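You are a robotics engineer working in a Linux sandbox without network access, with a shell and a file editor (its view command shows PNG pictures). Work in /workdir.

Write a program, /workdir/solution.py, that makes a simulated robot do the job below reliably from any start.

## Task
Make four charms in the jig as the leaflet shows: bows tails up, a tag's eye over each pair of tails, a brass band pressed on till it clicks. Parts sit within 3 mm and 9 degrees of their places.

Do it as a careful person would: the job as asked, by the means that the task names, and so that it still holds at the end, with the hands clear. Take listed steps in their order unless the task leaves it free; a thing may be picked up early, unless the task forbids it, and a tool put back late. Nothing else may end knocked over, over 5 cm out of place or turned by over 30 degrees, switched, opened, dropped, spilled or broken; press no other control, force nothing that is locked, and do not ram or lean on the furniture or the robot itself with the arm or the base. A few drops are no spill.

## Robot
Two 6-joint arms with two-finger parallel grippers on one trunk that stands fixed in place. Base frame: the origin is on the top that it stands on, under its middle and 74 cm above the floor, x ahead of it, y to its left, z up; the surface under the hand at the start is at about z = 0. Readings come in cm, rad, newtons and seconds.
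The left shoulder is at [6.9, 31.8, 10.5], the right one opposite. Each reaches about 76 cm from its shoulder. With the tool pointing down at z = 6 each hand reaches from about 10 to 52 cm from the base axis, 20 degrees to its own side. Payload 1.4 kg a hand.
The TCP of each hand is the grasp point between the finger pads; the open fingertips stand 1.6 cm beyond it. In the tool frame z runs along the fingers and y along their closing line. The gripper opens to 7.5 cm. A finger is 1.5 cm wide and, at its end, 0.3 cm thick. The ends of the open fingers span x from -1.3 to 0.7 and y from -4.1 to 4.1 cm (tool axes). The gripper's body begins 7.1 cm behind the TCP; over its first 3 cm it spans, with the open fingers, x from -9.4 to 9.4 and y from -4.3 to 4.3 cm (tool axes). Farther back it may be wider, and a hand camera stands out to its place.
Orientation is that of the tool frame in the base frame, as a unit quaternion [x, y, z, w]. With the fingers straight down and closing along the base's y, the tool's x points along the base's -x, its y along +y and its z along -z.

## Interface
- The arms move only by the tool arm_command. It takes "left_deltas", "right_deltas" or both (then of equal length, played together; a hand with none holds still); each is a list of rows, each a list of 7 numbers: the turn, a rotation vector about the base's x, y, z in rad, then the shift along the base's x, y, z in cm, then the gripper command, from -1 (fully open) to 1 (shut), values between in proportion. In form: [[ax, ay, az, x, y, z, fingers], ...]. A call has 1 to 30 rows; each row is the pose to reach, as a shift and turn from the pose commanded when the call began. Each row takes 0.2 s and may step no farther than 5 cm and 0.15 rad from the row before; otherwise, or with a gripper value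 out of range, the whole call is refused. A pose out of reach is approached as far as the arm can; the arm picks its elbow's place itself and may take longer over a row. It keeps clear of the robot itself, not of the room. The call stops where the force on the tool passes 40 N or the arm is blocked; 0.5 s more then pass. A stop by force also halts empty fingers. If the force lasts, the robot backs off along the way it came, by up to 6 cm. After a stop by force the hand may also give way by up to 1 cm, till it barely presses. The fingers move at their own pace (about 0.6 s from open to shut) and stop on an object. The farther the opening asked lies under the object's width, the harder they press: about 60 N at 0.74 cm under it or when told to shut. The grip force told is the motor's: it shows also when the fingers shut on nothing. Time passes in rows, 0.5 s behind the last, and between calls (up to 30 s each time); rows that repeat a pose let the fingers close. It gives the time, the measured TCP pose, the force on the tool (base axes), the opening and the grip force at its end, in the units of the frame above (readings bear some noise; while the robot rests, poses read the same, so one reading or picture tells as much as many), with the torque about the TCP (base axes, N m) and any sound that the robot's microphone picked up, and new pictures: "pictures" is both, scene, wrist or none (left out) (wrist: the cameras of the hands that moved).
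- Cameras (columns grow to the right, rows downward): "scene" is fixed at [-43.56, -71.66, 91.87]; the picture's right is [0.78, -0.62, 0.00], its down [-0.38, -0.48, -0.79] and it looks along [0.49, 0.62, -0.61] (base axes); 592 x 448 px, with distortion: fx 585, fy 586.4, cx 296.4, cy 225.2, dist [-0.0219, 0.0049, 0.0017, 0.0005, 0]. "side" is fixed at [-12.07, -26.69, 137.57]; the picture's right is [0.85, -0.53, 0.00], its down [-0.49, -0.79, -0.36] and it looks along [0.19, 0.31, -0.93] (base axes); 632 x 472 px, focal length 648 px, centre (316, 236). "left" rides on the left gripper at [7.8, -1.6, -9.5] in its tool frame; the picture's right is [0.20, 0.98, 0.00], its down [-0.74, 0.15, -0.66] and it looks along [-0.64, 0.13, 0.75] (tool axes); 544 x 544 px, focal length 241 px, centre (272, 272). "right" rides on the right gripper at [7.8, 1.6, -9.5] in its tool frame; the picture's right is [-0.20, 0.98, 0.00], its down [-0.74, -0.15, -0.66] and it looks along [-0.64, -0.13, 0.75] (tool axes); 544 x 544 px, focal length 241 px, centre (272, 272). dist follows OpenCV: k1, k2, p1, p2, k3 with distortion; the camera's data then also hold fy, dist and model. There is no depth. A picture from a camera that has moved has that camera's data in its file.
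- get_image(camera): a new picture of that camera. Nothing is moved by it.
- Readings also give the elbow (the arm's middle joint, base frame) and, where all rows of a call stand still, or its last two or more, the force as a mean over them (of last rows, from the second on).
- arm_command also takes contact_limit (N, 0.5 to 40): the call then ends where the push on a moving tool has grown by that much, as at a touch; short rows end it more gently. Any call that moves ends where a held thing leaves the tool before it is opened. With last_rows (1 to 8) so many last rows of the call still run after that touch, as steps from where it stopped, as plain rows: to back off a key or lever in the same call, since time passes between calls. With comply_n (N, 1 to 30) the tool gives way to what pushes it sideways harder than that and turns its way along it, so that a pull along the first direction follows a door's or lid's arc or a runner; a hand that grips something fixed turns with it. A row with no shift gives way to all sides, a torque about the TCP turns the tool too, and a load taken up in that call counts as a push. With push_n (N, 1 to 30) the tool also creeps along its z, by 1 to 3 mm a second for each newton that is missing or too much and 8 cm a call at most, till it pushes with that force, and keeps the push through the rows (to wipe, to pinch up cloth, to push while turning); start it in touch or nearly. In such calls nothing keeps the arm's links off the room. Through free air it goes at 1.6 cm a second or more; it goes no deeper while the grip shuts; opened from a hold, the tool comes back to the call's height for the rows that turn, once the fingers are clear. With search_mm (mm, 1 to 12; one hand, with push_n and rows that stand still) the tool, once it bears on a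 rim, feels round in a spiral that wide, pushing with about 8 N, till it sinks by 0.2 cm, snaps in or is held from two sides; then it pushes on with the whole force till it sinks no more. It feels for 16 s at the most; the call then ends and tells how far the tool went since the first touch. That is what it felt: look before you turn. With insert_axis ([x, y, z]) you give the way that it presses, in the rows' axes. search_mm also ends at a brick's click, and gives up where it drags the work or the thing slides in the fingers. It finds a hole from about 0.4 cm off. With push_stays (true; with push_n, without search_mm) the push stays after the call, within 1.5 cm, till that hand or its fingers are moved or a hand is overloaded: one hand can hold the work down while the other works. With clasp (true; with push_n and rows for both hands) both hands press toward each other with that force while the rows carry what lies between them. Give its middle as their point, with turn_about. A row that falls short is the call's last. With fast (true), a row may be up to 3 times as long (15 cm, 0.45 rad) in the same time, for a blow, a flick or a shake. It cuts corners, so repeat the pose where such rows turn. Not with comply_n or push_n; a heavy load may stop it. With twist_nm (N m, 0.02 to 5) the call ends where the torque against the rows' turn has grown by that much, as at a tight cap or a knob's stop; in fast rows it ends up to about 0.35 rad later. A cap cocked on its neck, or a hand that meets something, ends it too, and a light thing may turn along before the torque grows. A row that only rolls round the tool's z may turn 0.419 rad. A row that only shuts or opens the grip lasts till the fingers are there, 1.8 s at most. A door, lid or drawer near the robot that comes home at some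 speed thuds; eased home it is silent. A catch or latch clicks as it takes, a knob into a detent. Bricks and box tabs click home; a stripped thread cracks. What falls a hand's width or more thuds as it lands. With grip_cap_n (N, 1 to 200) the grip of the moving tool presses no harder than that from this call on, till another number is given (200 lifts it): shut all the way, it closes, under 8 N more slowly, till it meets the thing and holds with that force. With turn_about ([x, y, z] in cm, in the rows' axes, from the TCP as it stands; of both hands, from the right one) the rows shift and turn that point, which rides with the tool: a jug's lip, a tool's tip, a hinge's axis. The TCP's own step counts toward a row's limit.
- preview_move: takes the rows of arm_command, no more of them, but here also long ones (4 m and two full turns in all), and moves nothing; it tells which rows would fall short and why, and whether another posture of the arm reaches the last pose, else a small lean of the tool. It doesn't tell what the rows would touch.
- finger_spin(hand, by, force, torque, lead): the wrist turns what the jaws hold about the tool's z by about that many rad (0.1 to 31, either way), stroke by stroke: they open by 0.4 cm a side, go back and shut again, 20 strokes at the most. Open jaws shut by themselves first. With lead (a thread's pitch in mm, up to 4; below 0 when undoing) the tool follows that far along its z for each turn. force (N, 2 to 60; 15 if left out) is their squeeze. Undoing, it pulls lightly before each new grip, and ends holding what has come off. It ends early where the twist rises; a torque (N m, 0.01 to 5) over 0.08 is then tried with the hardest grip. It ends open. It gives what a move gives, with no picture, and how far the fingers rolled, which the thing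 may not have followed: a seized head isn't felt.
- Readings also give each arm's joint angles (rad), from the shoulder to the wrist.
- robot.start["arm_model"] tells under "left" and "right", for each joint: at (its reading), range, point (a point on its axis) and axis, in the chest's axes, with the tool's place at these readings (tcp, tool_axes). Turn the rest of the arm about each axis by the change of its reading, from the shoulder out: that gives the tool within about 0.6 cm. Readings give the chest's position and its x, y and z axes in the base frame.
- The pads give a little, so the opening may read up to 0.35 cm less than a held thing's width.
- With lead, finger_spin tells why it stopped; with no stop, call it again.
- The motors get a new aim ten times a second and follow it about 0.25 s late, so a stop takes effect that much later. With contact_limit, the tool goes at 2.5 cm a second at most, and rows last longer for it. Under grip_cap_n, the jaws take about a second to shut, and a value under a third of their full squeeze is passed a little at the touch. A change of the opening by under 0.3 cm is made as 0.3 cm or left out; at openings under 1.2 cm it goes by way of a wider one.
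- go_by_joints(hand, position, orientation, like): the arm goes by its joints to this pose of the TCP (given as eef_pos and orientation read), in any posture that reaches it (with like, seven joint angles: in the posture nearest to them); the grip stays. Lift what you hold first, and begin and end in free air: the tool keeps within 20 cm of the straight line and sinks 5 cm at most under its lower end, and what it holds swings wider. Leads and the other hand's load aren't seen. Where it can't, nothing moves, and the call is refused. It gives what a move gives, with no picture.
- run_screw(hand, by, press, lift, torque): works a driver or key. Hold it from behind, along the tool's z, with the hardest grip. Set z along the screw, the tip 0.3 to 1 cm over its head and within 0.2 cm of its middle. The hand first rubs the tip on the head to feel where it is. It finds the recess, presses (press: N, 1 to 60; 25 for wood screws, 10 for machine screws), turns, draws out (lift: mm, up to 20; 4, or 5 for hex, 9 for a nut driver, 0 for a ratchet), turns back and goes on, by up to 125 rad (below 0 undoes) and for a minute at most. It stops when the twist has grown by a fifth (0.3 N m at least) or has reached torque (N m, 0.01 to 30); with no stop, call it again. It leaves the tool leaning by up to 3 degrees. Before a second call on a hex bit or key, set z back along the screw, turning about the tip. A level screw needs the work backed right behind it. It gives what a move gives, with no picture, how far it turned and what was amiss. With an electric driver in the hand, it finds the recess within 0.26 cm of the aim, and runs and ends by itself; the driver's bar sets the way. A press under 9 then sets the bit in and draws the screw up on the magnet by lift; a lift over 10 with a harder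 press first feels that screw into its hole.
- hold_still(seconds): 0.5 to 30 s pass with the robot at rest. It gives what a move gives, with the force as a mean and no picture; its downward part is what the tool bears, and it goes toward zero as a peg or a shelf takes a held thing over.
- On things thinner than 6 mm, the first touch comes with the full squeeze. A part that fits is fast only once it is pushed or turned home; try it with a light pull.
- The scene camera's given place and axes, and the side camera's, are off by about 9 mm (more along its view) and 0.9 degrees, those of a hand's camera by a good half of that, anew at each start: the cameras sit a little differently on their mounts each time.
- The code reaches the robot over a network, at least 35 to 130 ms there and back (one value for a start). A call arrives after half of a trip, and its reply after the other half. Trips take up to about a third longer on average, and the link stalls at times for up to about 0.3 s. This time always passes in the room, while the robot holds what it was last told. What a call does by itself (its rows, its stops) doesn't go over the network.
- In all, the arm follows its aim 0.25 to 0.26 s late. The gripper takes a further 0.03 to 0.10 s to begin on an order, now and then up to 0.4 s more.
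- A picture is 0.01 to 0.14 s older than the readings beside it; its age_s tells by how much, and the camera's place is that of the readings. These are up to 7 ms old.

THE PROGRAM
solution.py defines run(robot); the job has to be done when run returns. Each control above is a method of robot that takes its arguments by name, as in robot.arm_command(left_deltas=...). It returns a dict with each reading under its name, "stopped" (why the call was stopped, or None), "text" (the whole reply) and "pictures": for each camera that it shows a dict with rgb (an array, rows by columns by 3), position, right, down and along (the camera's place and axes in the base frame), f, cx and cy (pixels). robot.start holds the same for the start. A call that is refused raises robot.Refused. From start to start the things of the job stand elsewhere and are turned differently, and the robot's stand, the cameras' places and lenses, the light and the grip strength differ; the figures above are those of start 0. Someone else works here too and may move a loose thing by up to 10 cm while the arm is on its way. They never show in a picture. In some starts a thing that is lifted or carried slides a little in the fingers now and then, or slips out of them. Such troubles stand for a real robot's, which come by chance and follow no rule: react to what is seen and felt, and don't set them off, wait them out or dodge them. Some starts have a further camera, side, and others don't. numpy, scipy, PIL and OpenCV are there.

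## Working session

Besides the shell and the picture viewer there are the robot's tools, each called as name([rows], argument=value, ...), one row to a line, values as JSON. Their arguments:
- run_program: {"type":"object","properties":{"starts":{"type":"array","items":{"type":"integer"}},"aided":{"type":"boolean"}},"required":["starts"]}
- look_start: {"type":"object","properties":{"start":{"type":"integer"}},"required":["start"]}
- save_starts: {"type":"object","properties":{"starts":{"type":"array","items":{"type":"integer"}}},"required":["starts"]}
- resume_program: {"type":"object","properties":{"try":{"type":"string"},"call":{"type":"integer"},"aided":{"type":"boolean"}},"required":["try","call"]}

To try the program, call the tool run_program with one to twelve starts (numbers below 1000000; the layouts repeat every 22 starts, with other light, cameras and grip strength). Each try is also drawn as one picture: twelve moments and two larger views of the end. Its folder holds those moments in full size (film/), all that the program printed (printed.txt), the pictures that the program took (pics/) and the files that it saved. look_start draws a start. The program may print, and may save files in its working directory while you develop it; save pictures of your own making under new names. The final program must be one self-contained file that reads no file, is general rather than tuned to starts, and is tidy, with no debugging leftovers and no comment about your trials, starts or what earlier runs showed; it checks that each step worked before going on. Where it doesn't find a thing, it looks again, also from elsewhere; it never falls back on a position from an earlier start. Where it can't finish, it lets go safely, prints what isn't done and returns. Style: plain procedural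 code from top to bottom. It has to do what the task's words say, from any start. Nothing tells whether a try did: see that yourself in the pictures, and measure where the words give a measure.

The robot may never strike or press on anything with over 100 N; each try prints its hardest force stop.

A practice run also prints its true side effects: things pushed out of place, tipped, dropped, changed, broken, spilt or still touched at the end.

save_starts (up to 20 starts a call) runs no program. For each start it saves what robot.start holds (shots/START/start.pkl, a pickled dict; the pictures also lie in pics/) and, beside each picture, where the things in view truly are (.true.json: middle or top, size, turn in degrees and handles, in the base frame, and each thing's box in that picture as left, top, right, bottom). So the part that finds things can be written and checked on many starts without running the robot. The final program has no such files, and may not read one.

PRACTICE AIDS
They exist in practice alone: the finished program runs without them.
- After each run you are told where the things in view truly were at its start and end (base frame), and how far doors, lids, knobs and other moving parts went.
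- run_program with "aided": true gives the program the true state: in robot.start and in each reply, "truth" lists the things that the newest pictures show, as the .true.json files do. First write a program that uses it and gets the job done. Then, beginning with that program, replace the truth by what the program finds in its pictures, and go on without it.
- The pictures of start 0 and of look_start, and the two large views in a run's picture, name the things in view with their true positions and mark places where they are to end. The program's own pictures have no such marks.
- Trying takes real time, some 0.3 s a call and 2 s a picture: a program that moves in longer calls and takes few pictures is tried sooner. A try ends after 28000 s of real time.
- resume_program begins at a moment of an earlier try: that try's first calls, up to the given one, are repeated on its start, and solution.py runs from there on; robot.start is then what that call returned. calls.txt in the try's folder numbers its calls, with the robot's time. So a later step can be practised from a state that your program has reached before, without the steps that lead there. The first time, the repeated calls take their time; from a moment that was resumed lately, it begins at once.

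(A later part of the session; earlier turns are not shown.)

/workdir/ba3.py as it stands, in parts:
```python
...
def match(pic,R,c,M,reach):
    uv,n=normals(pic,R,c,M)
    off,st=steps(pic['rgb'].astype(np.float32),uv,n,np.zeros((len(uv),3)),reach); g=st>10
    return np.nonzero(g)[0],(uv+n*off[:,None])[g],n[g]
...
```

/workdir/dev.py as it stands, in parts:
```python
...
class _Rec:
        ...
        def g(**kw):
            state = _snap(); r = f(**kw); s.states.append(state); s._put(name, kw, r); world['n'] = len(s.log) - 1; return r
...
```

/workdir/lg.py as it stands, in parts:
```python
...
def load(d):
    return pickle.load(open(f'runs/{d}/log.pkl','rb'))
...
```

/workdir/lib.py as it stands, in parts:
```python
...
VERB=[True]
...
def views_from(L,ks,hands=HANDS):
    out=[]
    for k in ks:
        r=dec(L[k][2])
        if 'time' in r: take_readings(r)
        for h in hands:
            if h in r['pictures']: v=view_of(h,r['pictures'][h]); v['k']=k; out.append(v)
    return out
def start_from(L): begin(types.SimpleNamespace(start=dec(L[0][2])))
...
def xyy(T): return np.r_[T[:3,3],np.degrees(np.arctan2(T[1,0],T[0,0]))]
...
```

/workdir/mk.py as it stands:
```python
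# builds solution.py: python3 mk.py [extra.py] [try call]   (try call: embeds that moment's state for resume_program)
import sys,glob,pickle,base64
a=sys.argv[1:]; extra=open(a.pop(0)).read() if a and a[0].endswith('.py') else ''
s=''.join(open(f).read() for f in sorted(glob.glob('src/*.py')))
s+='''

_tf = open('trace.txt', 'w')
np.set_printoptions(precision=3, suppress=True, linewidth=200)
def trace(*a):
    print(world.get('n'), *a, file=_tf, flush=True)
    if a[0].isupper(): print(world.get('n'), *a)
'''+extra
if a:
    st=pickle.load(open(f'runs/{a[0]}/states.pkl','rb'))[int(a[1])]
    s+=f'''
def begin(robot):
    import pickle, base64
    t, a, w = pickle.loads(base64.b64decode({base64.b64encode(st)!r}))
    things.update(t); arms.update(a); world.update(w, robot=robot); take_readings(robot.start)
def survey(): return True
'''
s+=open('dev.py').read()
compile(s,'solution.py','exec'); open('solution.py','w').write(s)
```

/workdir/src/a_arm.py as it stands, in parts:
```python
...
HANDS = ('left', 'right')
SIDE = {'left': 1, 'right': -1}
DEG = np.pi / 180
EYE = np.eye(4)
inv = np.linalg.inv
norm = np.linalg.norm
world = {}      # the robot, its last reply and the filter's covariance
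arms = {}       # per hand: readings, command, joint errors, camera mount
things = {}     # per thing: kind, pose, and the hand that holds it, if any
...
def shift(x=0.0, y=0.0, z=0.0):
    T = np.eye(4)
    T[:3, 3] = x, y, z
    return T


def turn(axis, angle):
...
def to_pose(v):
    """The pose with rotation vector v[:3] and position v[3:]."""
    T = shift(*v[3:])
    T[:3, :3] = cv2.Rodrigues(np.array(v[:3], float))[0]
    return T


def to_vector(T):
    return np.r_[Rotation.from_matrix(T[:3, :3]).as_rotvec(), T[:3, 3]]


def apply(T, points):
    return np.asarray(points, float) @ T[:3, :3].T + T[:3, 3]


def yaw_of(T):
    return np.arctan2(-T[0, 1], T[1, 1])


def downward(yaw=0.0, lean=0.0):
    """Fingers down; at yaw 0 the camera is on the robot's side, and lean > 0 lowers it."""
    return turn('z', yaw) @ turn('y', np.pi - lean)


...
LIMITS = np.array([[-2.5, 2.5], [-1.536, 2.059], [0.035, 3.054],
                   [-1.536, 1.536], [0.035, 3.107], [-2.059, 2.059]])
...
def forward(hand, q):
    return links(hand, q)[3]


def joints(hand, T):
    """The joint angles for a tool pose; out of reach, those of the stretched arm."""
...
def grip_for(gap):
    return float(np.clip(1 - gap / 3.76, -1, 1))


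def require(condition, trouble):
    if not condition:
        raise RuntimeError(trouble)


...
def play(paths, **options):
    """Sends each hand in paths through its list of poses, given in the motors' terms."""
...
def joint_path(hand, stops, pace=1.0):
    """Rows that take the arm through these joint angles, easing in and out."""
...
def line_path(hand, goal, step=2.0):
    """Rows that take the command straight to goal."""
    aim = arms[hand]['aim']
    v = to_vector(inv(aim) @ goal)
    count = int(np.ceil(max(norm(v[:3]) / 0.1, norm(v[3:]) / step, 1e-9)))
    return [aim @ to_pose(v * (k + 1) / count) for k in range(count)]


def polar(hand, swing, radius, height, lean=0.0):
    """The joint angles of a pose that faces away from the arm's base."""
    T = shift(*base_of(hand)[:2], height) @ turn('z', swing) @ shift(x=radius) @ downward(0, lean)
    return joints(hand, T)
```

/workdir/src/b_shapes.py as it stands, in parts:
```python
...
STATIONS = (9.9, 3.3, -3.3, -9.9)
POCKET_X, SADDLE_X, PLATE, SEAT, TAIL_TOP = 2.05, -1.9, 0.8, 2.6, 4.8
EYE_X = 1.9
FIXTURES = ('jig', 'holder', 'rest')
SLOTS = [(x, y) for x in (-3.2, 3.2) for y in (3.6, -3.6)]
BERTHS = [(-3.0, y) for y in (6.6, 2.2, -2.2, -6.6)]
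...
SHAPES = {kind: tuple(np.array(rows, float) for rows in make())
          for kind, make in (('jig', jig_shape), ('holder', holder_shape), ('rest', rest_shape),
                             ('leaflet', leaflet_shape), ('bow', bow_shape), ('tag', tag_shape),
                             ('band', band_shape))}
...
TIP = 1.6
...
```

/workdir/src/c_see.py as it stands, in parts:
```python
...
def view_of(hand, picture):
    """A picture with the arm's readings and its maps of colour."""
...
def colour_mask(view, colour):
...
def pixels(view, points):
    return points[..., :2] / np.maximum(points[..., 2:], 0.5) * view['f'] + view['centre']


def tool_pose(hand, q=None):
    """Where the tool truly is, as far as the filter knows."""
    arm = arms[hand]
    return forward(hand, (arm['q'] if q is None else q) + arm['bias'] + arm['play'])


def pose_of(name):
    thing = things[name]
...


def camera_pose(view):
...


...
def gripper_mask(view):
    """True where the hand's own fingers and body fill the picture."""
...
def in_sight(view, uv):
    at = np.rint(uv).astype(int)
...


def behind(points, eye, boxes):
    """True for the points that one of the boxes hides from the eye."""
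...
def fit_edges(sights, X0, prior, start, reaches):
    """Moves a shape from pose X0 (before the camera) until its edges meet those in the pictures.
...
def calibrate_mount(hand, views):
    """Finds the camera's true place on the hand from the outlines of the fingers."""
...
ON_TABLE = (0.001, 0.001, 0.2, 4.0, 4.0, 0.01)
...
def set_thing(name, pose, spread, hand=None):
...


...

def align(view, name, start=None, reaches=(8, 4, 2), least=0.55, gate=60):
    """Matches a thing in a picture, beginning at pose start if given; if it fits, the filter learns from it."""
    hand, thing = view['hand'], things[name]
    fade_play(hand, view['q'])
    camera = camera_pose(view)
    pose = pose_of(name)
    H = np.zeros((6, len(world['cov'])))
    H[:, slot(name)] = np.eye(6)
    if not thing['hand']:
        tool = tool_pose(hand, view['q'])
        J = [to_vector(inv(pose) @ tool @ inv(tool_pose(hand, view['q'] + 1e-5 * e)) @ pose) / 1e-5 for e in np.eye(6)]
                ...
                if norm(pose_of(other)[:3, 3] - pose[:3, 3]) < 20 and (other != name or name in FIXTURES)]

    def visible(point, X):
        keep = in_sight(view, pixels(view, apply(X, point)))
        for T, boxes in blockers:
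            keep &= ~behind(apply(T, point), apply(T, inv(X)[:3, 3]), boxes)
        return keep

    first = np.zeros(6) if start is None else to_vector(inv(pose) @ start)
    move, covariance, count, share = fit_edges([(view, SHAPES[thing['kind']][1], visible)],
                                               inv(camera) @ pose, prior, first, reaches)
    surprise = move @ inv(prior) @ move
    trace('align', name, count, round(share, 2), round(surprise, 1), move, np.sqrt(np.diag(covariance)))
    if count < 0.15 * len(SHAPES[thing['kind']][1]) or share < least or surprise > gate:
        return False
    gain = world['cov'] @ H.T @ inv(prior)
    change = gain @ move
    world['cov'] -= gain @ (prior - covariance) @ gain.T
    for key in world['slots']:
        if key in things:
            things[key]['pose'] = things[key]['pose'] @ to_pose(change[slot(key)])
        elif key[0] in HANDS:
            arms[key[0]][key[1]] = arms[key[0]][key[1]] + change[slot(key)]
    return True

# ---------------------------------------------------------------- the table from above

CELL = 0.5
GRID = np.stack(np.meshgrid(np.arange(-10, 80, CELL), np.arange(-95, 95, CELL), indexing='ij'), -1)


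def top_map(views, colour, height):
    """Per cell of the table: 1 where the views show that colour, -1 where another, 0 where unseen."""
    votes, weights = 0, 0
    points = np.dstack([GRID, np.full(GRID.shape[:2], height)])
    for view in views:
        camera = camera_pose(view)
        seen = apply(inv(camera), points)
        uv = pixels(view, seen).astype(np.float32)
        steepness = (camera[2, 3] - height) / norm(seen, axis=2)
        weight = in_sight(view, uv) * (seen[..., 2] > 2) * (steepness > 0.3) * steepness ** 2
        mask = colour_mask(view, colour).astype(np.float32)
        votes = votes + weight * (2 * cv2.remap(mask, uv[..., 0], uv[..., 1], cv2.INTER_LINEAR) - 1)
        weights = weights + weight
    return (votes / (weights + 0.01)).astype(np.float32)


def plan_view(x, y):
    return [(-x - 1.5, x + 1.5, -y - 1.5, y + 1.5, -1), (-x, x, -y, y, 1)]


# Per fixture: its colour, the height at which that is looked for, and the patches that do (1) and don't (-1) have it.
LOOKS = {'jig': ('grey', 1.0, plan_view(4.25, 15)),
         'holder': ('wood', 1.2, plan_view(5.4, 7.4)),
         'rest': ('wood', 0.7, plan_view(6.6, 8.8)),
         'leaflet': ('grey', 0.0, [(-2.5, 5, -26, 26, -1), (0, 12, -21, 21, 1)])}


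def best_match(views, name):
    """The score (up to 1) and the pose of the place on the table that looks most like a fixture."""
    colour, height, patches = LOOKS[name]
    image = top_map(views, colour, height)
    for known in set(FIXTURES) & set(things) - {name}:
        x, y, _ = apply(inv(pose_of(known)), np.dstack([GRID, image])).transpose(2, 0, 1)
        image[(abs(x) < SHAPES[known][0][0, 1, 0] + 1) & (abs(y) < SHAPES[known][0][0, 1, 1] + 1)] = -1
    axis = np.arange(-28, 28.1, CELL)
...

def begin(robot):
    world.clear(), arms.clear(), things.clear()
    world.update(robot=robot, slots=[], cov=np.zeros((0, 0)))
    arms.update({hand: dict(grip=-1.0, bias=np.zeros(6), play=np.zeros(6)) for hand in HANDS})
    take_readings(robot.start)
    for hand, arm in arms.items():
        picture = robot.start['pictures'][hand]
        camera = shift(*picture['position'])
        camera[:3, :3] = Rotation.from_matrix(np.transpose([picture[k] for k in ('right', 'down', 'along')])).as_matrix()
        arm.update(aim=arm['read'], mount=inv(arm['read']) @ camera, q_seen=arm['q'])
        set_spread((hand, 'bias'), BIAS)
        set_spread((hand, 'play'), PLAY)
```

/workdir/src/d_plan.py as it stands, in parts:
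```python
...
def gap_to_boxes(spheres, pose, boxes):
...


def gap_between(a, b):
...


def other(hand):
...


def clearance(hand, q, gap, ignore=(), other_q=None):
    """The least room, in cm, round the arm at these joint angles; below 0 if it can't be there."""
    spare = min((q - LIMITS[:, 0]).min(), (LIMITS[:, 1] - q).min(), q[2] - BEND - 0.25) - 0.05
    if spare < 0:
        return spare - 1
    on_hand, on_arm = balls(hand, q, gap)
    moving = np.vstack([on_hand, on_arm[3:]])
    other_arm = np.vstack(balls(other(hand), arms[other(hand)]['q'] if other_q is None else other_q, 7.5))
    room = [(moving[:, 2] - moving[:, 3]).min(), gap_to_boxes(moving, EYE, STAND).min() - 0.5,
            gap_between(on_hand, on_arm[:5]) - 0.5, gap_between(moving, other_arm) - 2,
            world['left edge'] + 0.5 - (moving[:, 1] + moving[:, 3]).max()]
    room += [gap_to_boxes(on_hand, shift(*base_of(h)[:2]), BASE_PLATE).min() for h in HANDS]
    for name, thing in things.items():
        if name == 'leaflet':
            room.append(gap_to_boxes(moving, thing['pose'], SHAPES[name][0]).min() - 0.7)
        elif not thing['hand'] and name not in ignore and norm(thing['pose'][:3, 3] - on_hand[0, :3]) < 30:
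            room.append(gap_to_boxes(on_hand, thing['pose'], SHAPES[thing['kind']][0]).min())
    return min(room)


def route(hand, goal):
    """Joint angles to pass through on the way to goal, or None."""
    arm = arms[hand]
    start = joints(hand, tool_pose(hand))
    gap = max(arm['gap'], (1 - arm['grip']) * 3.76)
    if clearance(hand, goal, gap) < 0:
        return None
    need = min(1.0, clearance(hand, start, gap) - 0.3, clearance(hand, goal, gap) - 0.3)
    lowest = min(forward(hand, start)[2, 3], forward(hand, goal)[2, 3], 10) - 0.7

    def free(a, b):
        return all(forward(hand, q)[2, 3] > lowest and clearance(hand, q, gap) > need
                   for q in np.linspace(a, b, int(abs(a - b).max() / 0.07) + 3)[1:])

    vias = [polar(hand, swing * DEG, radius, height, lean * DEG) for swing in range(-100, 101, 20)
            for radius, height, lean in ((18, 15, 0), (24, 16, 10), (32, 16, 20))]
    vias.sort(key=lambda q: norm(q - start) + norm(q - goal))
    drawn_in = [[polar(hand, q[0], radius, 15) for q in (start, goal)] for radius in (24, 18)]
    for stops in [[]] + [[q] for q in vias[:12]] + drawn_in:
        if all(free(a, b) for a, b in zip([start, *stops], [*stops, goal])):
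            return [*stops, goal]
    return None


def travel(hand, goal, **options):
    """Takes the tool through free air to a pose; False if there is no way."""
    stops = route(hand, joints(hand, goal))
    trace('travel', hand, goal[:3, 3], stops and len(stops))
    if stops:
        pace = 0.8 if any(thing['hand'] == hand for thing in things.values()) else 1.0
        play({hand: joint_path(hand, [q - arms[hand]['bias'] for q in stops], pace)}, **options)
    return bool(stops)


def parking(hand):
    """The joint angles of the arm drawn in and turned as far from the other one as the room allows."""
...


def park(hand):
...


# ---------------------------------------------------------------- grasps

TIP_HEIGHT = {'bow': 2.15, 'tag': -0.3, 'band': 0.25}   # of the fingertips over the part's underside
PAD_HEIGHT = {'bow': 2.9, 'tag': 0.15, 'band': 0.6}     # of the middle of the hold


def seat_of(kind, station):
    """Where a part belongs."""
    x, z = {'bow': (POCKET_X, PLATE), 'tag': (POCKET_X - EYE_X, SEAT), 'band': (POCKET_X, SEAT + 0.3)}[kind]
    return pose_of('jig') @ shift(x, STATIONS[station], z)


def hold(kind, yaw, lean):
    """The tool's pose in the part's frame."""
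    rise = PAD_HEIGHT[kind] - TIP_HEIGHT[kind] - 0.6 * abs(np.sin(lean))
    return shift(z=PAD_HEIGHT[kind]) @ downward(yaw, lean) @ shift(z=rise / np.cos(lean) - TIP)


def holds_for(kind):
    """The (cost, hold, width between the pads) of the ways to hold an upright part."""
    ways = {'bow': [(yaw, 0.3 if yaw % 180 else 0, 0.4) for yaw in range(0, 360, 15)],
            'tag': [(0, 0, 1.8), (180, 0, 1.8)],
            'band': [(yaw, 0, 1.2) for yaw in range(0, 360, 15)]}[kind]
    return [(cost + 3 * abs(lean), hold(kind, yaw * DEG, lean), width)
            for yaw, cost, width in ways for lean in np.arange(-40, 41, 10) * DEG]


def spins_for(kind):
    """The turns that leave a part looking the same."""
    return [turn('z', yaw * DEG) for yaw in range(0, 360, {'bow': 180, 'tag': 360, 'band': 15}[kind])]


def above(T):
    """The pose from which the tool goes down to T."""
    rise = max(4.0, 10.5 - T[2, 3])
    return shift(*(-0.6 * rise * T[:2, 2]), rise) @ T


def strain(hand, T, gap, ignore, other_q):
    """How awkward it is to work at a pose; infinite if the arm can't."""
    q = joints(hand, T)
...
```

```bash
cd /workdir && python3 - <<'E'
s=open('src/c_see.py').read()
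old=s[s.index("def align(view, name"):s.index("    hand, thing = view['hand'], things[name]")]
s=s.replace(old,'''def align(view, name, reaches=(8, 4, 2), least=0.55, start=None, search=()):
    """Matches a thing in a picture and, if it fits, lets the filter learn from it.

    The match begins at the expected pose, or at start. While it is poor, it is begun
    anew on rings round that pose, whose radii search lists.
    """
''')
old=s[s.index("    first = np.zeros(6) if start is None"):s.index("    gain = world['cov'] @ H.T")]
s=s.replace(old,'''    def fit(aside):
        first = (np.zeros(6) if start is None else to_vector(inv(pose) @ start)) + np.r_[0, 0, 0, aside, 0]
        return fit_edges([(view, SHAPES[thing['kind']][1], visible)], inv(camera) @ pose, prior, first, reaches)

    enough = 0.15 * len(SHAPES[thing['kind']][1])
    move, covariance, count, share = fit((0, 0))
    for radius in search:
        if count >= enough and share < 0.8:
            best = max((fit(radius * np.array([np.cos(a), np.sin(a)])) for a in np.arange(8) * 45 * DEG),
                       key=lambda result: result[3] * (result[2] >= enough))
            if best[3] > share + 0.15:
                move, covariance, count, share = best
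    surprise = move @ inv(prior) @ move
    trace('align', name, count, round(share, 2), round(surprise, 1), move, np.sqrt(np.diag(covariance)))
    if count < enough or share < least or (surprise > 60 and (share < 0.8 or count < 60)):
        return False
''')
old=s[s.index("# ---------------------------------------------------------------- the table from above"):s.index("def begin(robot)")]
s=s.replace(old,'''# ---------------------------------------------------------------- the table from above

def grid_of(xs, ys):
    return np.stack(np.meshgrid(xs, ys, indexing='ij'), -1)


CELL = 0.5
GRID = grid_of(np.arange(-10, 80, CELL), np.arange(-95, 95, CELL))


def top_map(views, colour, height, grid=GRID):
    """Per cell of the grid: 1 where the views show that colour, -1 where another, 0 where unseen."""
    votes, weights = 0, 0
    points = np.dstack([grid, np.full(grid.shape[:2], height)])
    for view in views:
        camera = camera_pose(view)
        seen = apply(inv(camera), points)
        uv = pixels(view, seen).astype(np.float32)
        steepness = (camera[2, 3] - height) / norm(seen, axis=2)
        weight = in_sight(view, uv) * (seen[..., 2] > 2) * (steepness > 0.3) * steepness ** 2
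        mask = colour_mask(view, colour).astype(np.float32)
        votes = votes + weight * (2 * cv2.remap(mask, uv[..., 0], uv[..., 1], cv2.INTER_LINEAR) - 1)
        weights = weights + weight
    return (votes / (weights + 0.01)).astype(np.float32)


def plan_view(x, y, border=1.5):
    return [(-x - border, x + border, -y - border, y + border, -1), (-x, x, -y, y, 1)]


# Per kind: its colour, the height at which that is looked for, and the patches that do (1) and don't (-1)
# have it. The bow is one that lies flat, with its tails along x.
LOOKS = {'jig': ('grey', 1.0, plan_view(4.25, 15)),
         'holder': ('wood', 1.2, plan_view(5.4, 7.4)),
         'rest': ('wood', 0.7, plan_view(6.6, 8.8)),
         'leaflet': ('grey', 0.0, [(-2.5, 5, -26, 26, -1), (0, 12, -21, 21, 1)]),
         'tag': ('red', 0.2, plan_view(2.6, 0.9, 0.9)),
         'bow': ('red', 0.4, [(-1, 4.8, -3.1, 3.1, -1), (-0.2, 2, -2.5, 2.5, 0), (0.2, 1.6, -2.1, 2.1, 1),
                              (0, 1.8, -0.5, 0.5, 0), (1.8, 4, -0.2, 0.2, 1)])}


def best_match(image, grid, kind):
    """The score (up to 1) and the pose of the place in a map that looks most like that kind of thing."""
    patches = LOOKS[kind][2]
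    cell = grid[1, 0, 0] - grid[0, 0, 0]
    half = int(np.hypot(*np.abs(patches[0])[[1, 3]]) / cell) + 1
    offsets = grid_of(*[np.arange(-half, half + 1) * cell] * 2)
    best = (-1, EYE)
    for yaw in np.arange(-90, 270 if kind == 'bow' else 90, 4) * DEG:
        x, y = (offsets @ turn('z', yaw)[:2, :2]).transpose(2, 0, 1)
        kernel = np.zeros(x.shape, np.float32)
        for x0, x1, y0, y1, sign in patches:
            kernel[(x >= x0) & (x <= x1) & (y >= y0) & (y <= y1)] = sign
        kernel /= 2 * np.where(kernel > 0, (kernel > 0).sum(), (kernel < 0).sum())
        score = cv2.filter2D(image, -1, kernel, borderType=cv2.BORDER_CONSTANT)
        at = np.unravel_index(score.argmax(), score.shape)
        if score[at] > best[0]:
            best = (score[at], shift(*grid[at]) @ turn('z', yaw))
    return best


''')
s=s.replace("world.update(robot=robot, slots=[], cov=np.zeros((0, 0)))","world.update(robot=robot, slots=[], cov=np.zeros((0, 0)), count=0, green=np.zeros(GRID.shape[:2], bool))")
open('src/c_see.py','w').write(s)

s=open('src/d_plan.py').read()
s=s.replace("gap_between(moving, other_arm) - 2,","gap_between(moving, other_arm) - 4,")
s=s.replace("    gap = max(arm['gap'], (1 - arm['grip']) * 3.76)\n","    gap = max(min(arm['gap'], 2.0), (1 - arm['grip']) * 3.76)\n")
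s=s.replace("pace = 0.8 if any(thing['hand'] == hand for thing in things.values()) else 1.0","pace = 0.8 if held_by(hand) else 1.0")
s=s.replace('''def clearance(hand''','''def held_by(hand):
    return next((name for name in things if things[name]['hand'] == hand), None)


def clearance(hand''')
s=s[:s.index("# ---------------------------------------------------------------- grasps")]+'''# ---------------------------------------------------------------- grasps
# A hold is the tool's pose in a part's frame. A way to move a part is its cost, the hold
# by which it is taken and the hold by which it is put down; these differ if it has to be stood up.

WIDTH = {'bow': 0.4, 'tag': 1.8, 'band': 1.2}
TIP_HEIGHT = {'bow': 2.15, 'tag': -0.3, 'band': 0.25}   # of the fingertips over the part's underside
PAD_HEIGHT = {'bow': 2.9, 'tag': 0.15, 'band': 0.6}     # of the middle of the hold
LAID = shift(z=0.4) @ turn('y', 90 * DEG)               # a bow on its side, in its footprint's frame


def seat_in_jig(kind, station):
    x, z = {'bow': (POCKET_X, PLATE), 'tag': (POCKET_X - EYE_X, SEAT), 'band': (POCKET_X, SEAT + 0.3)}[kind]
    return shift(x, STATIONS[station], z)


def seat_of(kind, station):
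    return pose_of('jig') @ seat_in_jig(kind, station)


def parts_at(station):
    return [name for name in things if things[name].get('station') == station]


def hold(kind, yaw, lean, depth):
    """The hold, in degrees, with the middle of the fingertips that far past the middle of the hold."""
    return shift(z=PAD_HEIGHT[kind]) @ downward(yaw * DEG, lean * DEG) @ shift(z=depth - TIP)


def upright_hold(kind, yaw, lean, tip_height):
    drop = PAD_HEIGHT[kind] - tip_height - 0.6 * abs(np.sin(lean * DEG))
    return hold(kind, yaw, lean, drop / np.cos(lean * DEG))


def upright_ways(kind, on_rest=False):
    tip_height = TIP_HEIGHT[kind] if on_rest else max(TIP_HEIGHT[kind], 0.02)
    holds = [(3 * abs(lean) * DEG + 0.3 * (kind == 'bow' and yaw % 180 > 0), upright_hold(kind, yaw, lean, tip_height))
             for yaw in range(0, 360, 180 if kind == 'tag' else 15) for lean in range(-40, 41, 10)]
    return [(cost, G, G) for cost, G in holds]


def ways_for(name):
    thing = things[name]
    if not thing.get('lying'):
        return upright_ways(thing['kind'], 'home' in thing)
    if thing['kind'] == 'bow':
        return [(0.1 * (slant - lean), hold('bow', yaw, side * slant, 0), hold('bow', yaw, side * lean, 0))
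                for yaw, side in ((0, 1), (180, -1)) for slant in (53, 57) for lean in (50, 45, 42)]
    ways = [(0, upright_hold('band', yaw, lean, 0.15), upright_hold('band', yaw, -lean, 0.15))
            for yaw in range(0, 360, 15) for lean in (-32, 32)]
    return [way for way in ways if abs((thing['pose'] @ way[1])[:3, 1] @ thing.get('tried', np.zeros(3))) < 0.55]


def spins_of(kind, pose):
    """The poses in which a part looks the same as in this one."""
    return [pose @ turn('z', yaw * DEG) for yaw in range(0, 360, {'bow': 180, 'tag': 360, 'band': 15}[kind])]


def above(T):
    """The pose from which the tool goes down to T."""
    rise = max(4.0, 10.5 - T[2, 3])
    return shift(*(-0.6 * rise * T[:2, 2]), rise) @ T


def strain(hand, T, gap, ignore, other_q=None):
    """How awkward it is to work at a pose; infinite if the arm can't."""
    q = joints(hand, T)
    room = clearance(hand, q, gap, ignore, other_q)
    if room < 0.03 or clearance(hand, joints(hand, above(T)), gap, ignore, other_q) < 0.3:
        return np.inf
    spare = np.r_[q - LIMITS[:, 0], LIMITS[:, 1] - q]
    return 0.1 / (room + 0.03) + np.maximum(0.35 - spare, 0).sum() * 4 + max(1.1 - q[2], 0) * 3 + 0.1 * abs(q[5])


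def plan_transfer(name, source, ways, targets, station=None):
    """The easiest way to take a part from source (None: it is held) to one of the targets, or None."""
    width, best, least, known = WIDTH[things[name]['kind']], None, np.inf, {}
    ignore = [name] + ([] if station is None else parts_at(station))
    idle = {hand: parking(other(hand)) for hand in (HANDS if source is not None else [things[name]['hand']])}
    for cost, take, put in sorted(ways, key=lambda way: way[0]):
        for hand in idle if cost < least else ():
            taking = cost if source is None else cost + strain(hand, source @ take, width + 1.0, [name], idle[hand])
            for target in targets if taking < least else ():
                T = target @ put
                key = (hand, *T[:3].round(2).flat)
                if key not in known:
                    known[key] = strain(hand, T, width + 0.8, ignore, idle[hand]) + 0.4 * (1 + T[0, 0])
                if taking + known[key] < least:
                    least = taking + known[key]
                    best = dict(cost=least, name=name, hand=hand, take=take, put=put, target=target, station=station)
    return best


def free_spots(near):
    """Places on the bare table with room all round, the nearest first."""
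    bare = cv2.erode(world['green'].astype(np.uint8), np.ones((13, 13))) > 0
    spots = np.array([(x, y, 0, 3.6) for x, y in GRID[::5, ::5][bare[::5, ::5]] if 5 < x < 45])
    for name, thing in things.items():
        if not thing['hand']:
            spots = spots[gap_to_boxes(spots, thing['pose'], SHAPES[thing['kind']][0]) > 0]
    return sorted(spots[:, :2], key=lambda spot: norm(spot - near))


def plan_relay(name, source, ways, station):
    """The easiest way to stand a part on the table at a place from which it can go to its seat, or None."""
    kind = things[name]['kind']
    seat = seat_of(kind, station)
    best, least = None, np.inf
    for count, spot in enumerate(free_spots((pose_of(name)[:2, 3] + seat[:2, 3]) / 2)[:80]):
        if least < 2 + 0.2 * count:
            break
        for yaw in (0,) if kind == 'band' else (0, 35, -35, 70, -70):
            place = shift(*spot) @ turn('z', yaw * DEG)
            first = plan_transfer(name, source, ways, spins_of(kind, place @ shift(z=0.35 * (kind == 'tag'))))
            second = first and first['cost'] < least and plan_transfer(
                name, place, upright_ways(kind), spins_of(kind, seat), station)
            if second and first['cost'] + second['cost'] < least:
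                best, least = first, first['cost'] + second['cost']
    return best
'''
open('src/d_plan.py','w').write(s)
E
cat > src/e_find.py <<'E'


# ---------------------------------------------------------------- finding things
# A part with a home rests at a known pose on a fixture. A part's doubt grows when it
# was poorly seen or has given trouble.

NEAR, FAR, INWARD = (20, 16, 0), (25, 20, 16 * DEG), (23, 16, -22 * DEG)    # radius, height, lean
ROUNDS = (((45,), (NEAR, FAR)), ((-55, -10, 30, 70), (NEAR, FAR)), ((-85, -35, 15, 60, 100), (INWARD, NEAR)))
STORES = {'holder': ('bow', SLOTS, 0.8), 'rest': ('tag', BERTHS, 1.8)}


def floor_at(point, reach=0.0):
    """The height of the table, or of a fixture, at or near this point."""
    top = 0.0
    for name in set(FIXTURES) & set(things):
        boxes = SHAPES[name][0]
        xy = apply(inv(pose_of(name)), point)[:2]
        near = norm(np.maximum(np.maximum(boxes[:, 0, :2] - xy, xy - boxes[:, 1, :2]), 0), axis=1) <= reach
        top = max([top, *boxes[near, 1, 2]])
    return top


def rest_part(name, pose, leeway=0.3):
    """Notes that a part rests on something level, about that many cm from this pose."""
    spread = abs(pose[:3, :3].T) @ np.array([[0.003, leeway], [0.003, leeway], [leeway / 5, 0.01]])
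    set_thing(name, pose, spread.T.ravel())


def add_part(kind, pose, **facts):
    world['count'] += 1
    name = f"{kind} {world['count']}"
    rest_part(name, pose)
    things[name].update({'doubt': 0.0, **facts})
    return name


def follow_home(name):
    fixture, place = things[name]['home']
    rest_part(name, pose_of(fixture) @ place, 0.3 if things[name]['kind'] == 'tag' else 0.1)


def loose_parts(kind):
    return [name for name in things if things[name]['kind'] == kind and 'station' not in things[name]]


def on_ray(view, uv, height):
    camera = camera_pose(view)
    ray = camera[:3, :3] @ [*((uv - view['centre']) / view['f']), 1]
    return camera[:3, 3] + ray * (height - camera[2, 3]) / min(ray[2], -1e-3)


def hides(name, point, eye, margin):
    """Whether a thing, grown by the margin, holds the point or lies between it and the eye."""
    pose, boxes = pose_of(name), SHAPES[things[name]['kind']][0]
    return (gap_to_boxes(np.array([[*point, margin]]), pose, boxes)[0] < 0
            or behind(apply(inv(pose), [point]), apply(inv(pose), eye), boxes + [[-margin], [margin]])[0])


def blobs(view, colour, height, smallest, largest):
    """The spots on the table or a fixture, with their distances, over which a picture shows a patch of that colour."""
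    mask = (colour_mask(view, colour) & ~gripper_mask(view)).astype(np.uint8)
    stats = cv2.connectedComponentsWithStats(cv2.morphologyEx(mask, cv2.MORPH_CLOSE, np.ones((5, 5))))[2]
    camera = camera_pose(view)
    found = []
    for left, top, columns, rows, area in stats[1:]:
        for level in (0, PLATE, 1.6):
            point = on_ray(view, np.array([left + (columns - 1) / 2, top + (rows - 1) / 2]), level + height)
            if floor_at(point, 0.4) < level + 0.15:
                break
        size = np.sqrt(area) * apply(inv(camera), point)[2] / view['f']
        distance = norm(point - camera[:3, 3])
        if (smallest < size < largest and distance < 60 and -8 < point[0] < 62
                and world['right edge'] < point[1] < world['left edge'] and not hides('leaflet', point, camera[:3, 3], 0.3)
                and not any(hides(name, point, camera[:3, 3], 0.6) for name, thing in things.items()
                            if 'home' in thing and thing['doubt'] < 5 and (thing['kind'] == 'band') == (colour == 'brass'))):
            found.append((np.r_[point[:2], level], distance))
    return found


def sightings(view, kind):
    """The poses and distances of the parts of a kind that a picture shows away from their homes."""
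    if kind == 'band':
        return [(shift(*point), distance) for point, distance in blobs(view, 'brass', 0.85, 0.55, 1.7)]
    found = []
    for point, distance in blobs(view, 'red', 0.3, 1.0, 4.0):
        grid = point[:2] + grid_of(*[np.arange(-7, 7, 0.125)] * 2)
        image = top_map([view], 'red', point[2] + LOOKS[kind][1], grid)
        score, pose = best_match(image, grid, kind)
        trace('stray', kind, point, score)
        if score > 0.7 and score > best_match(image, grid, 'bow' if kind == 'tag' else 'tag')[0]:
            pose = shift(z=point[2]) @ pose
            found.append((pose @ LAID if kind == 'bow' else eye_first(view, pose), distance))
    return found


def sample(view, image, pose, points):
    uv = pixels(view, apply(inv(camera_pose(view)) @ pose, points)).astype(np.float32)
    return cv2.remap(image, uv[None, :, 0], uv[None, :, 1], cv2.INTER_LINEAR)[0]


def circle(radius, z):
    return np.array([(radius * np.cos(a), radius * np.sin(a), z) for a in np.arange(12) * 30 * DEG])


def eye_first(view, pose):
    """A tag's pose, turned round if the picture shows its eye at the other end."""
    eye = np.vstack([circle(0.12, 0.2), circle(0.25, 0.2)]) + [EYE_X, 0, 0]
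    return min((pose, pose @ turn('z', np.pi)), key=lambda P: sample(view, view['rgb'][..., 0], P, eye).min())


def looks_upright(view, name):
    """Whether a band shows its dark bore in the middle of its top."""
    bore, top = (sample(view, view['rgb'][..., 0], pose_of(name), ring) for ring in (circle(0.1, 0.9), circle(0.45, 0.97)))
    trace('bore', name, bore.mean() / np.median(top))
    return bore.mean() < 0.75 * np.median(top)


def find_parts(views, kind):
    """Notes the parts of a kind that the pictures show and that are not known yet."""
    groups = []
    for pose, distance in sorted([found for view in views for found in sightings(view, kind)], key=lambda found: found[1]):
        for group in groups:
            if norm((group[0] - pose)[:2, 3]) < (0.8 if kind == 'band' else 2) + distance / 40:
                group.append(pose)
                break
        else:
            groups.append([pose])
    trace('parts', kind, [(g[0][:3, 3].round(1), len(g)) for g in groups])
    for group in groups:
        if all(norm((group[0] - pose_of(name))[:2, 3]) > 1.6 for name in loose_parts(kind)):
            add_part(kind, group[0], doubt=3 / len(group) ** 2, lying=kind == 'bow')


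def match_fixture(views, name):
    colour, height, _ = LOOKS[name]
    image = top_map(views, colour, height)
    for known in set(FIXTURES) & set(things) - {name}:
        x, y, _ = apply(inv(pose_of(known)), np.dstack([GRID, image])).transpose(2, 0, 1)
        image[(abs(x) < SHAPES[known][0][0, 1, 0] + 1) & (abs(y) < SHAPES[known][0][0, 1, 1] + 1)] = -1
    return best_match(image, GRID, name)


def find_jig(views):
    """Finds the jig in single pictures, since the arms' errors are not known yet."""
    seen = False
    for score, pose, view in sorted([(*match_fixture([view], 'jig'), view) for view in views], key=lambda match: -match[0]):
        if not seen:
            set_thing('jig', pose, ON_TABLE)
        seen |= score > 0.4 and align(view, 'jig', (16, 8, 4, 2), 0.7, match_fixture([view], 'jig')[1])
    if not seen:
        things.pop('jig', None)


def find_fixture(views, name):
    """Finds a thing that stands loose on the table, or finds it again if it was moved."""
    before = things.get(name)
    if before and sum(align(view, name, (10, 5, 2), 0.7) for view in views):
        return
    score, pose = match_fixture(views, name)
    trace('fixture', name, score, pose[:2, 3])
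    if score < 0.62:
        return
    if before and name in STORES and pose[:3, 0] @ before['pose'][:3, 0] < 0:
        pose = pose @ turn('z', np.pi)
    set_thing(name, pose, (0.001, 0.001, 0.06, 1, 1, 0.01))
    if not sum(align(view, name, (10, 5, 2), 0.7) for view in views):
        del things[name]
        things.update({name: before} if before else {})
    elif name in STORES and not before:
        kind, places, z = STORES[name]
        for x, y in places:
            add_part(kind, pose_of(name) @ shift(x, y, z), home=(name, shift(x, y, z)))


def take_stock(views, kind='band'):
    """Brings what is known of the table and of the things on it up to date."""
    if 'jig' not in things:
        find_jig(views)
    for name in ('leaflet', 'holder', 'rest') if 'jig' in things else ():
        find_fixture(views, name)
    world['green'] |= top_map(views, 'green', 0.0) > 0.3
    across = GRID[0, world['green'][(GRID[:, 0, 0] > 0) & (GRID[:, 0, 0] < 65)].sum(0) * CELL > 4, 1]
    world['left edge'], world['right edge'] = across.max(initial=40), across.min(initial=-40)
    for name in things:
        if 'home' in things[name]:
            follow_home(name)
    for wanted in {'band', kind} if 'leaflet' in things else ():
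        find_parts(views, wanted)


def look_round(swings, rings):
    """Takes pictures with each arm turned by these angles toward its own side."""
    views = []
    for hand in HANDS[::-1]:
        park(other(hand))
        arms[hand]['grip'] = -1.0
        for q in [polar(hand, swing * DEG * SIDE[hand], *ring) for swing in swings for ring in rings]:
            if clearance(hand, q, 7.5) > 1.5 and travel(hand, forward(hand, q), pictures='wrist'):
                views.append(view_of(hand, world['reply']['pictures'][hand]))
    return views


def first_look():
    """Draws both arms in and looks ahead and inward, where the arms have room at any stand."""
    play({hand: joint_path(hand, [polar(hand, arms[hand]['q'][0], *NEAR)]) for hand in HANDS})
    views = []
    for left, right in (((0, FAR), (0, FAR)), ((0, NEAR), (35, FAR)), ((0, NEAR), (65, NEAR)), ((-35, FAR), (0, NEAR)),
                        ((-65, NEAR), (0, NEAR))):
        goals = {hand: polar(hand, swing * DEG, *ring) for hand, (swing, ring) in zip(HANDS, (left, right))}
        moves = {hand: joint_path(hand, [q]) for hand, q in goals.items() if norm(q - arms[hand]['q']) > 0.1}
        reply = play(moves, pictures='wrist')
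        views += [view_of(hand, reply['pictures'][hand]) for hand in moves]
    return views


def survey():
    """Looks round, more widely each time, until everything is found."""
    views = first_look()
    for hand in HANDS:
        share = calibrate_mount(hand, [view for view in views if view['hand'] == hand])
        trace('mount', hand, share)
    take_stock(views)
    for swings, rings in ROUNDS:
        for name in loose_parts('band'):
            del things[name]
        views += look_round(swings, rings)
        take_stock(views)
        missing = {*FIXTURES, 'leaflet'} - set(things)
        if not missing and len(loose_parts('band')) >= len(STATIONS):
            break
    require(not missing, f"the {' and the '.join(sorted(missing))} could not be found")
E
cat > src/f_job.py <<'E'


# ---------------------------------------------------------------- fine moves

def newest_view(hand):
    return view_of(hand, world['reply']['pictures'][hand])


def look(hand, name=None):
    """Learns from the hand's newest picture; gives the fixtures that it shows, and the named part if it does."""
    view = newest_view(hand)
    near = [fixture for fixture in FIXTURES if norm((pose_of(fixture) - tool_pose(hand))[:2, 3]) < 30]
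    seen = [fixture for fixture in near if align(view, fixture, search=(0.7, 1.4))]
    return seen + ([name] if name and align(view, name, (6, 3, 2), 0.45) else [])


def move(hand, goal, step=2.0):
    """Goes straight to a pose nearby, making up for the joints' known errors and their friction."""
    arm = arms[hand]
    change = joints(hand, goal) - joints(hand, tool_pose(hand))
    lag = 0.4 * (joints(hand, arm['aim']) - arm['q']) + 0.0045 * np.tanh(change / 0.008)
    play({hand: line_path(hand, forward(hand, arm['q'] + change + lag), step)}, pictures='wrist')


def miss_of(hand, goal):
    return ((tool_pose(hand) - goal) @ shift(z=TIP))[:3, 3]


def servo(hand, goal_of, name, tolerance, tries):
    """Moves and looks until the tool is at a goal that the pictures refine; gives the things last seen."""
    for _ in range(tries):
        move(hand, goal_of())
        seen = look(hand, name)
        miss = miss_of(hand, goal_of())
        trace('miss', miss, arms[hand]['force'], seen)
        if norm(miss[:2]) < tolerance and abs(miss[2]) < 1.5 * tolerance:
            break
    return seen


def set_fingers(hand, gap, **options):
    arms[hand]['grip'] = grip_for(gap)
    play({hand: [arms[hand]['aim']] * 2}, pictures='wrist', **options)


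def rise(hand):
    start = tool_pose(hand)
    move(hand, shift(z=2.2) @ start, 0.8)
    move(hand, above(start))


# ---------------------------------------------------------------- taking a part

SQUEEZE = {'bow': 15, 'tag': 200, 'band': 200}


def find_again(hand, name):
    """Checks, from above a part, that it is there, and learns its exact place."""
    thing, view, seen = things[name], newest_view(hand), look(hand)
    if 'home' in thing:
        require(thing['home'][0] in seen, f"the {thing['home'][0]} is not where it was")
        follow_home(name)
        return align(view, name, (6, 3, 2), 0.45, search=(0.4,))
    if thing['kind'] == 'bow' and not thing.get('lying'):
        return align(view, name, (6, 3, 2), 0.6, search=(0.4, 0.8))
    poses = sorted([pose for pose, _ in sightings(view, thing['kind'])], key=lambda pose: norm((pose - thing['pose'])[:2, 3]))
    if not poses or norm((poses[0] - thing['pose'])[:2, 3]) > 2.5:
        return False
    rest_part(name, poses[0])
    return align(view, name, (6, 3, 2), 0.45) or thing['kind'] == 'band'


def still_there(hand, name, seen):
    thing = things[name]
    if name in seen or (thing['kind'] == 'bow' and 'home' in thing and 'holder' in seen):
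        return True
    return thing['kind'] == 'band' and any(norm((pose - thing['pose'])[:2, 3]) < 0.6
                                           for pose, _ in sightings(newest_view(hand), 'band'))


def holding(hand, name):
    width = WIDTH[things[name]['kind']]
    return width - 0.32 < arms[hand]['gap'] < width + (0.45 if things[name].get('lying') else 0.2)


def pick(plan):
    """Takes a part up; False if a close look shows that it needs another plan."""
    name, hand, G = plan['name'], plan['hand'], plan['take']
    thing, kind = things[name], things[name]['kind']
    planned = pose_of(name)
    park(other(hand))
    arms[hand]['grip'] = grip_for(WIDTH[kind] + 1.0)
    require(travel(hand, above(planned @ G), pictures='wrist'), f'no way leads to the {kind}')
    there = find_again(hand, name)
    if there and (norm(to_vector(inv(planned) @ pose_of(name))[:3]) > 0.35
                  or clearance(hand, joints(hand, pose_of(name) @ G), WIDTH[kind] + 1.0, [name]) < -0.1):
        return False
    for height, tolerance, tries in ((4.0, 0.5, 1), (1.8, 0.2, 3)):
        there = there and still_there(hand, name, servo(hand, lambda: shift(z=height) @ pose_of(name) @ G, name, tolerance, tries))
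        if there and height > 2 and kind == 'band' and not thing.get('lying') and not looks_upright(newest_view(hand), name):
            trace('LYING', name)
            things[name]['lying'] = True
            move(hand, above(pose_of(name) @ G))
            return False
    if not there and 'home' not in thing:
        del things[name]
    require(there, f'the {kind} is not where it was')
    servo(hand, lambda: pose_of(name) @ G, name, 0.12, 4)
    if kind == 'tag' and 'home' not in thing:
        move(hand, shift(z=-0.25) @ pose_of(name) @ G)
    set_fingers(hand, 0, grip_cap_n=SQUEEZE[kind])
    require(holding(hand, name), f'the fingers missed the {kind}')
    look(hand)
    off = to_vector(inv(tool_pose(hand)) @ pose_of(name) @ G)
    trace('closed', name, arms[hand]['gap'], off)
    gripped = to_pose(off * [0, 1, kind == 'bow', 1, 0, 1]) @ inv(plan['put'])
    set_thing(name, gripped, (0.01, 0.01, 0.01, 0.1, 0.1, 0.1), hand)
    things[name].pop('home', None)
    rise(hand)
    require(holding(hand, name), f'the {kind} slipped')
    return True


# ---------------------------------------------------------------- placing a part

ENTRY = {'bow': 0.9, 'tag': 2.2, 'band': 1.9}       # height over its seat at which a part meets the jig or the tails
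DESCENT = {'bow': (0.6, 0.3, 0), 'tag': (1.95, 1.6, 1.0, 0.4, 0), 'band': (1.6, 1.1, 0.3)}
SHIFTS = [shift(x, y) for x, y in ((0, 0), (0, 0), (-0.15, 0), (0.15, 0), (0, 0.15), (0, -0.15))]
TWISTS = [turn('z', yaw * DEG) for yaw in (0, 7, -7, 14, -14, 0)]


def set_down(plan):
    """Stands the held part on the table."""
    name, hand = plan['name'], plan['hand']
    goal = plan['target'] @ plan['put']
    require(travel(hand, above(goal), pictures='wrist'), 'no way leads to a free place')
    require(holding(hand, name), f"the {things[name]['kind']} slipped")
    servo(hand, lambda: shift(z=1.2) @ goal, None, 0.25, 2)
    servo(hand, lambda: shift(z=-0.1) @ goal, None, 0.2, 2)
    set_fingers(hand, WIDTH[things[name]['kind']] + 1.0)
    rest_part(name, shift(z=-plan['target'][2, 3]) @ plan['target'], 0.5)
    things[name].update(lying=False, tried=goal[:3, 1])
    rise(hand)


def track(hand, name):
    """Follows a held tag, which pivots between the pads if it is pushed."""
    if things[name]['kind'] == 'tag':
        set_thing(name, things[name]['pose'], (0.02, 0.1, 0.01, 0.1, 0.05, 0.05), hand)
        ok = align(newest_view(hand), name)
        trace('track', ok, things[name]['pose'][:3, 3], things[name]['pose'][2, 0])


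def insert(plan):
    """Lowers the held part into its seat; where it is stopped, lifts it and tries again a little aside."""
    name, hand, station, G = plan['name'], plan['hand'], plan['station'], plan['put']
    kind = things[name]['kind']
    spin = turn('z', yaw_of(inv(seat_of(kind, station)) @ plan['target']))
    key = (EYE_X if kind == 'tag' else 0, 0, 0)

    def goal(height, change=EYE):
        seat = seat_of(kind, station) @ change @ spin
        T = turn('z', yaw_of(G @ things[name]['pose']) * -1) @ G
        T = seat @ T
        return shift(*(apply(seat @ shift(z=height), key) - apply(T @ things[name]['pose'], key))) @ T

    def slope():
        return (G @ things[name]['pose'])[2, 0]

    require(travel(hand, above(goal(0)), pictures='wrist'), 'no way leads to the jig')
    look(hand)
    for change in TWISTS if kind == 'bow' else SHIFTS:
        require(holding(hand, name), f'the {kind} slipped')
        track(hand, name)
        level = inv(things[name]['pose'])
        if abs(slope()) > 0.06 and strain(hand, plan['target'] @ level, WIDTH[kind] + 0.8, parts_at(station)) < np.inf:
            G = level
        require(abs(slope()) < 0.3, f'the {kind} has turned in the fingers')
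        seen = servo(hand, lambda: goal(ENTRY[kind] + 1.2, change), None, 0.25, 2)
        require('jig' in seen, 'the jig is not to be seen')
        track(hand, name)
        servo(hand, lambda: goal(ENTRY[kind] + 0.25, change), None, 0.08, 6)
        require(holding(hand, name), f'the {kind} slipped')
        before = slope()
        for height in DESCENT[kind]:
            wanted = change if kind == 'bow' or height > ENTRY[kind] - 0.5 else EYE
            move(hand, goal(height, wanted), 0.4)
            look(hand)
            track(hand, name)
            short = miss_of(hand, goal(height))
            trace('down', name, height, short, arms[hand]['force'])
            if short[2] > (0.55 if height else 0.45) or (slope() - before > 0.12 and height > 0.9):
                trace('BLOCKED', name, height, short, round(before, 2), round(slope(), 2))
                move(hand, goal(ENTRY[kind] + 0.8, change), 0.8)
                break
        else:
            return
    raise RuntimeError(f'the {kind} does not go in')


def press(hand):
    """Pushes the held band down, a little harder each time; gives whether it clicked."""
    arm = arms[hand]
    for _ in range(14):
        clicked = 'snap' in str(play({hand: line_path(hand, shift(z=-0.5) @ arm['aim'], 0.25)}).get('heard'))
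        trace('press', arm['force'], arm['read'][:3, 3], clicked)
        if clicked or arm['force'][2] > 34:
            break
    trace('pressed', arm['force'][2], clicked)
    play({hand: line_path(hand, shift(z=-0.3) @ arm['read'], 1.0)})
    return clicked


def press_home(plan):
    """Presses the band on; if it stays silent, takes it higher up and presses again."""
    hand = plan['hand']
    for _ in range(2):
        if press(hand):
            return True
        set_fingers(hand, WIDTH['band'] + 0.9)
        servo(hand, lambda: shift(z=0.35) @ plan['target'] @ plan['put'], None, 0.15, 2)
        set_fingers(hand, 0)
    return press(hand)


def leave_seated(plan):
    """Lets a part go in its seat and draws back; gives whether the pictures show it there."""
    name, hand, station = plan['name'], plan['hand'], plan['station']
    kind = things[name]['kind']
    set_fingers(hand, WIDTH[kind] + 0.9)
    things[name].update(station=station, home=('jig', seat_in_jig(kind, station)), doubt=0.0)
    follow_home(name)
    seen = look(hand, name)
    rise(hand)
    seen += look(hand, name)
    off = to_vector(inv(seat_of(kind, station)) @ pose_of(name))
    trace('result', name, name in seen, off)
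    return name in seen and norm(off[3:]) < 0.4


# ---------------------------------------------------------------- the job

KINDS = ('bow', 'tag', 'band')
ORDER = [(kind, 0) for kind in KINDS] + [(kind, station) for kind in KINDS for station in (1, 2, 3)]


def choose(kind, station):
    """A plan for the next move: straight to the seat if one of the parts allows it, else to the table."""
    for name in things:
        if 'home' in things[name]:
            follow_home(name)
    names = sorted(loose_parts(kind), key=lambda name: things[name]['doubt'])
    seats = spins_of(kind, seat_of(kind, station))
    plans = [plan_transfer(name, pose_of(name), ways_for(name), seats, station)
             for name in names if not things[name].get('lying')]
    best = min(filter(None, plans), key=lambda plan: plan['cost'] + things[plan['name']]['doubt'], default=None)
    limit = things[best['name']]['doubt'] - 4 if best else np.inf
    names.sort(key=lambda name: things[name]['doubt'] + norm((pose_of(name) - seats[0])[:2, 3]) / 30)
    relays = (plan_relay(name, pose_of(name), ways_for(name), station) for name in names if things[name]['doubt'] < limit)
    return next(filter(None, relays), best)


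def band_in_the_way():
    """A plan to move a band that lies on or against the jig to the open table, or None."""
    for name in loose_parts('band'):
        room = gap_to_boxes(np.array([[*pose_of(name)[:3, 3], 0]]), pose_of('jig'), SHAPES['jig'][0])[0]
        plan = room < 1.5 and things[name]['doubt'] < 5 and plan_relay(name, pose_of(name), ways_for(name), 1)
        if plan:
            return plan
    return None


def free_hands(station):
    """After trouble: lifts the hands, and puts down what they still hold."""
    for hand in HANDS:
        name = held_by(hand)
        if name and not holding(hand, name):
            del things[name]
            name = None
        if not name and arms[hand]['grip'] > 0.9:
            set_fingers(hand, arms[hand]['gap'] + 1.0)
        if tool_pose(hand)[2, 3] < 8.5:
            rise(hand)
        if name:
            G = inv(things[name]['pose'])
            plan = plan_relay(name, None, [(0, G, G)], station)
            require(plan, 'there is no free place on the table')
            set_down(plan)


def fit_part(kind, station):
    """Brings a part of that kind to its seat; gives what went wrong, or None."""
    troubles = []
    searched = True
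    for _ in range(16):
        plan = None
        try:
            if not searched:
                free_hands(station)
                take_stock(look_round(*ROUNDS[2 - len(troubles) % 2]), kind)
                searched = True
            plan = band_in_the_way() or choose(kind, station)
            require(plan, f'no {kind} within reach was found')
            trace('plan', plan['name'], plan['station'], plan['hand'], plan['cost'], plan['take'][:3, 2], plan['target'][:3, 3])
            if not pick(plan):
                trace('REPLAN', plan['name'])
                things[plan['name']]['doubt'] += 0.3
            elif plan['station'] is None:
                trace('RELAY', plan['name'])
                set_down(plan)
            else:
                insert(plan)
                clicked = kind != 'band' or press_home(plan)
                seated = leave_seated(plan)
                if kind == 'band':
                    return None if clicked else 'the band did not click'
                if seated:
                    return None
                del things[plan['name']]
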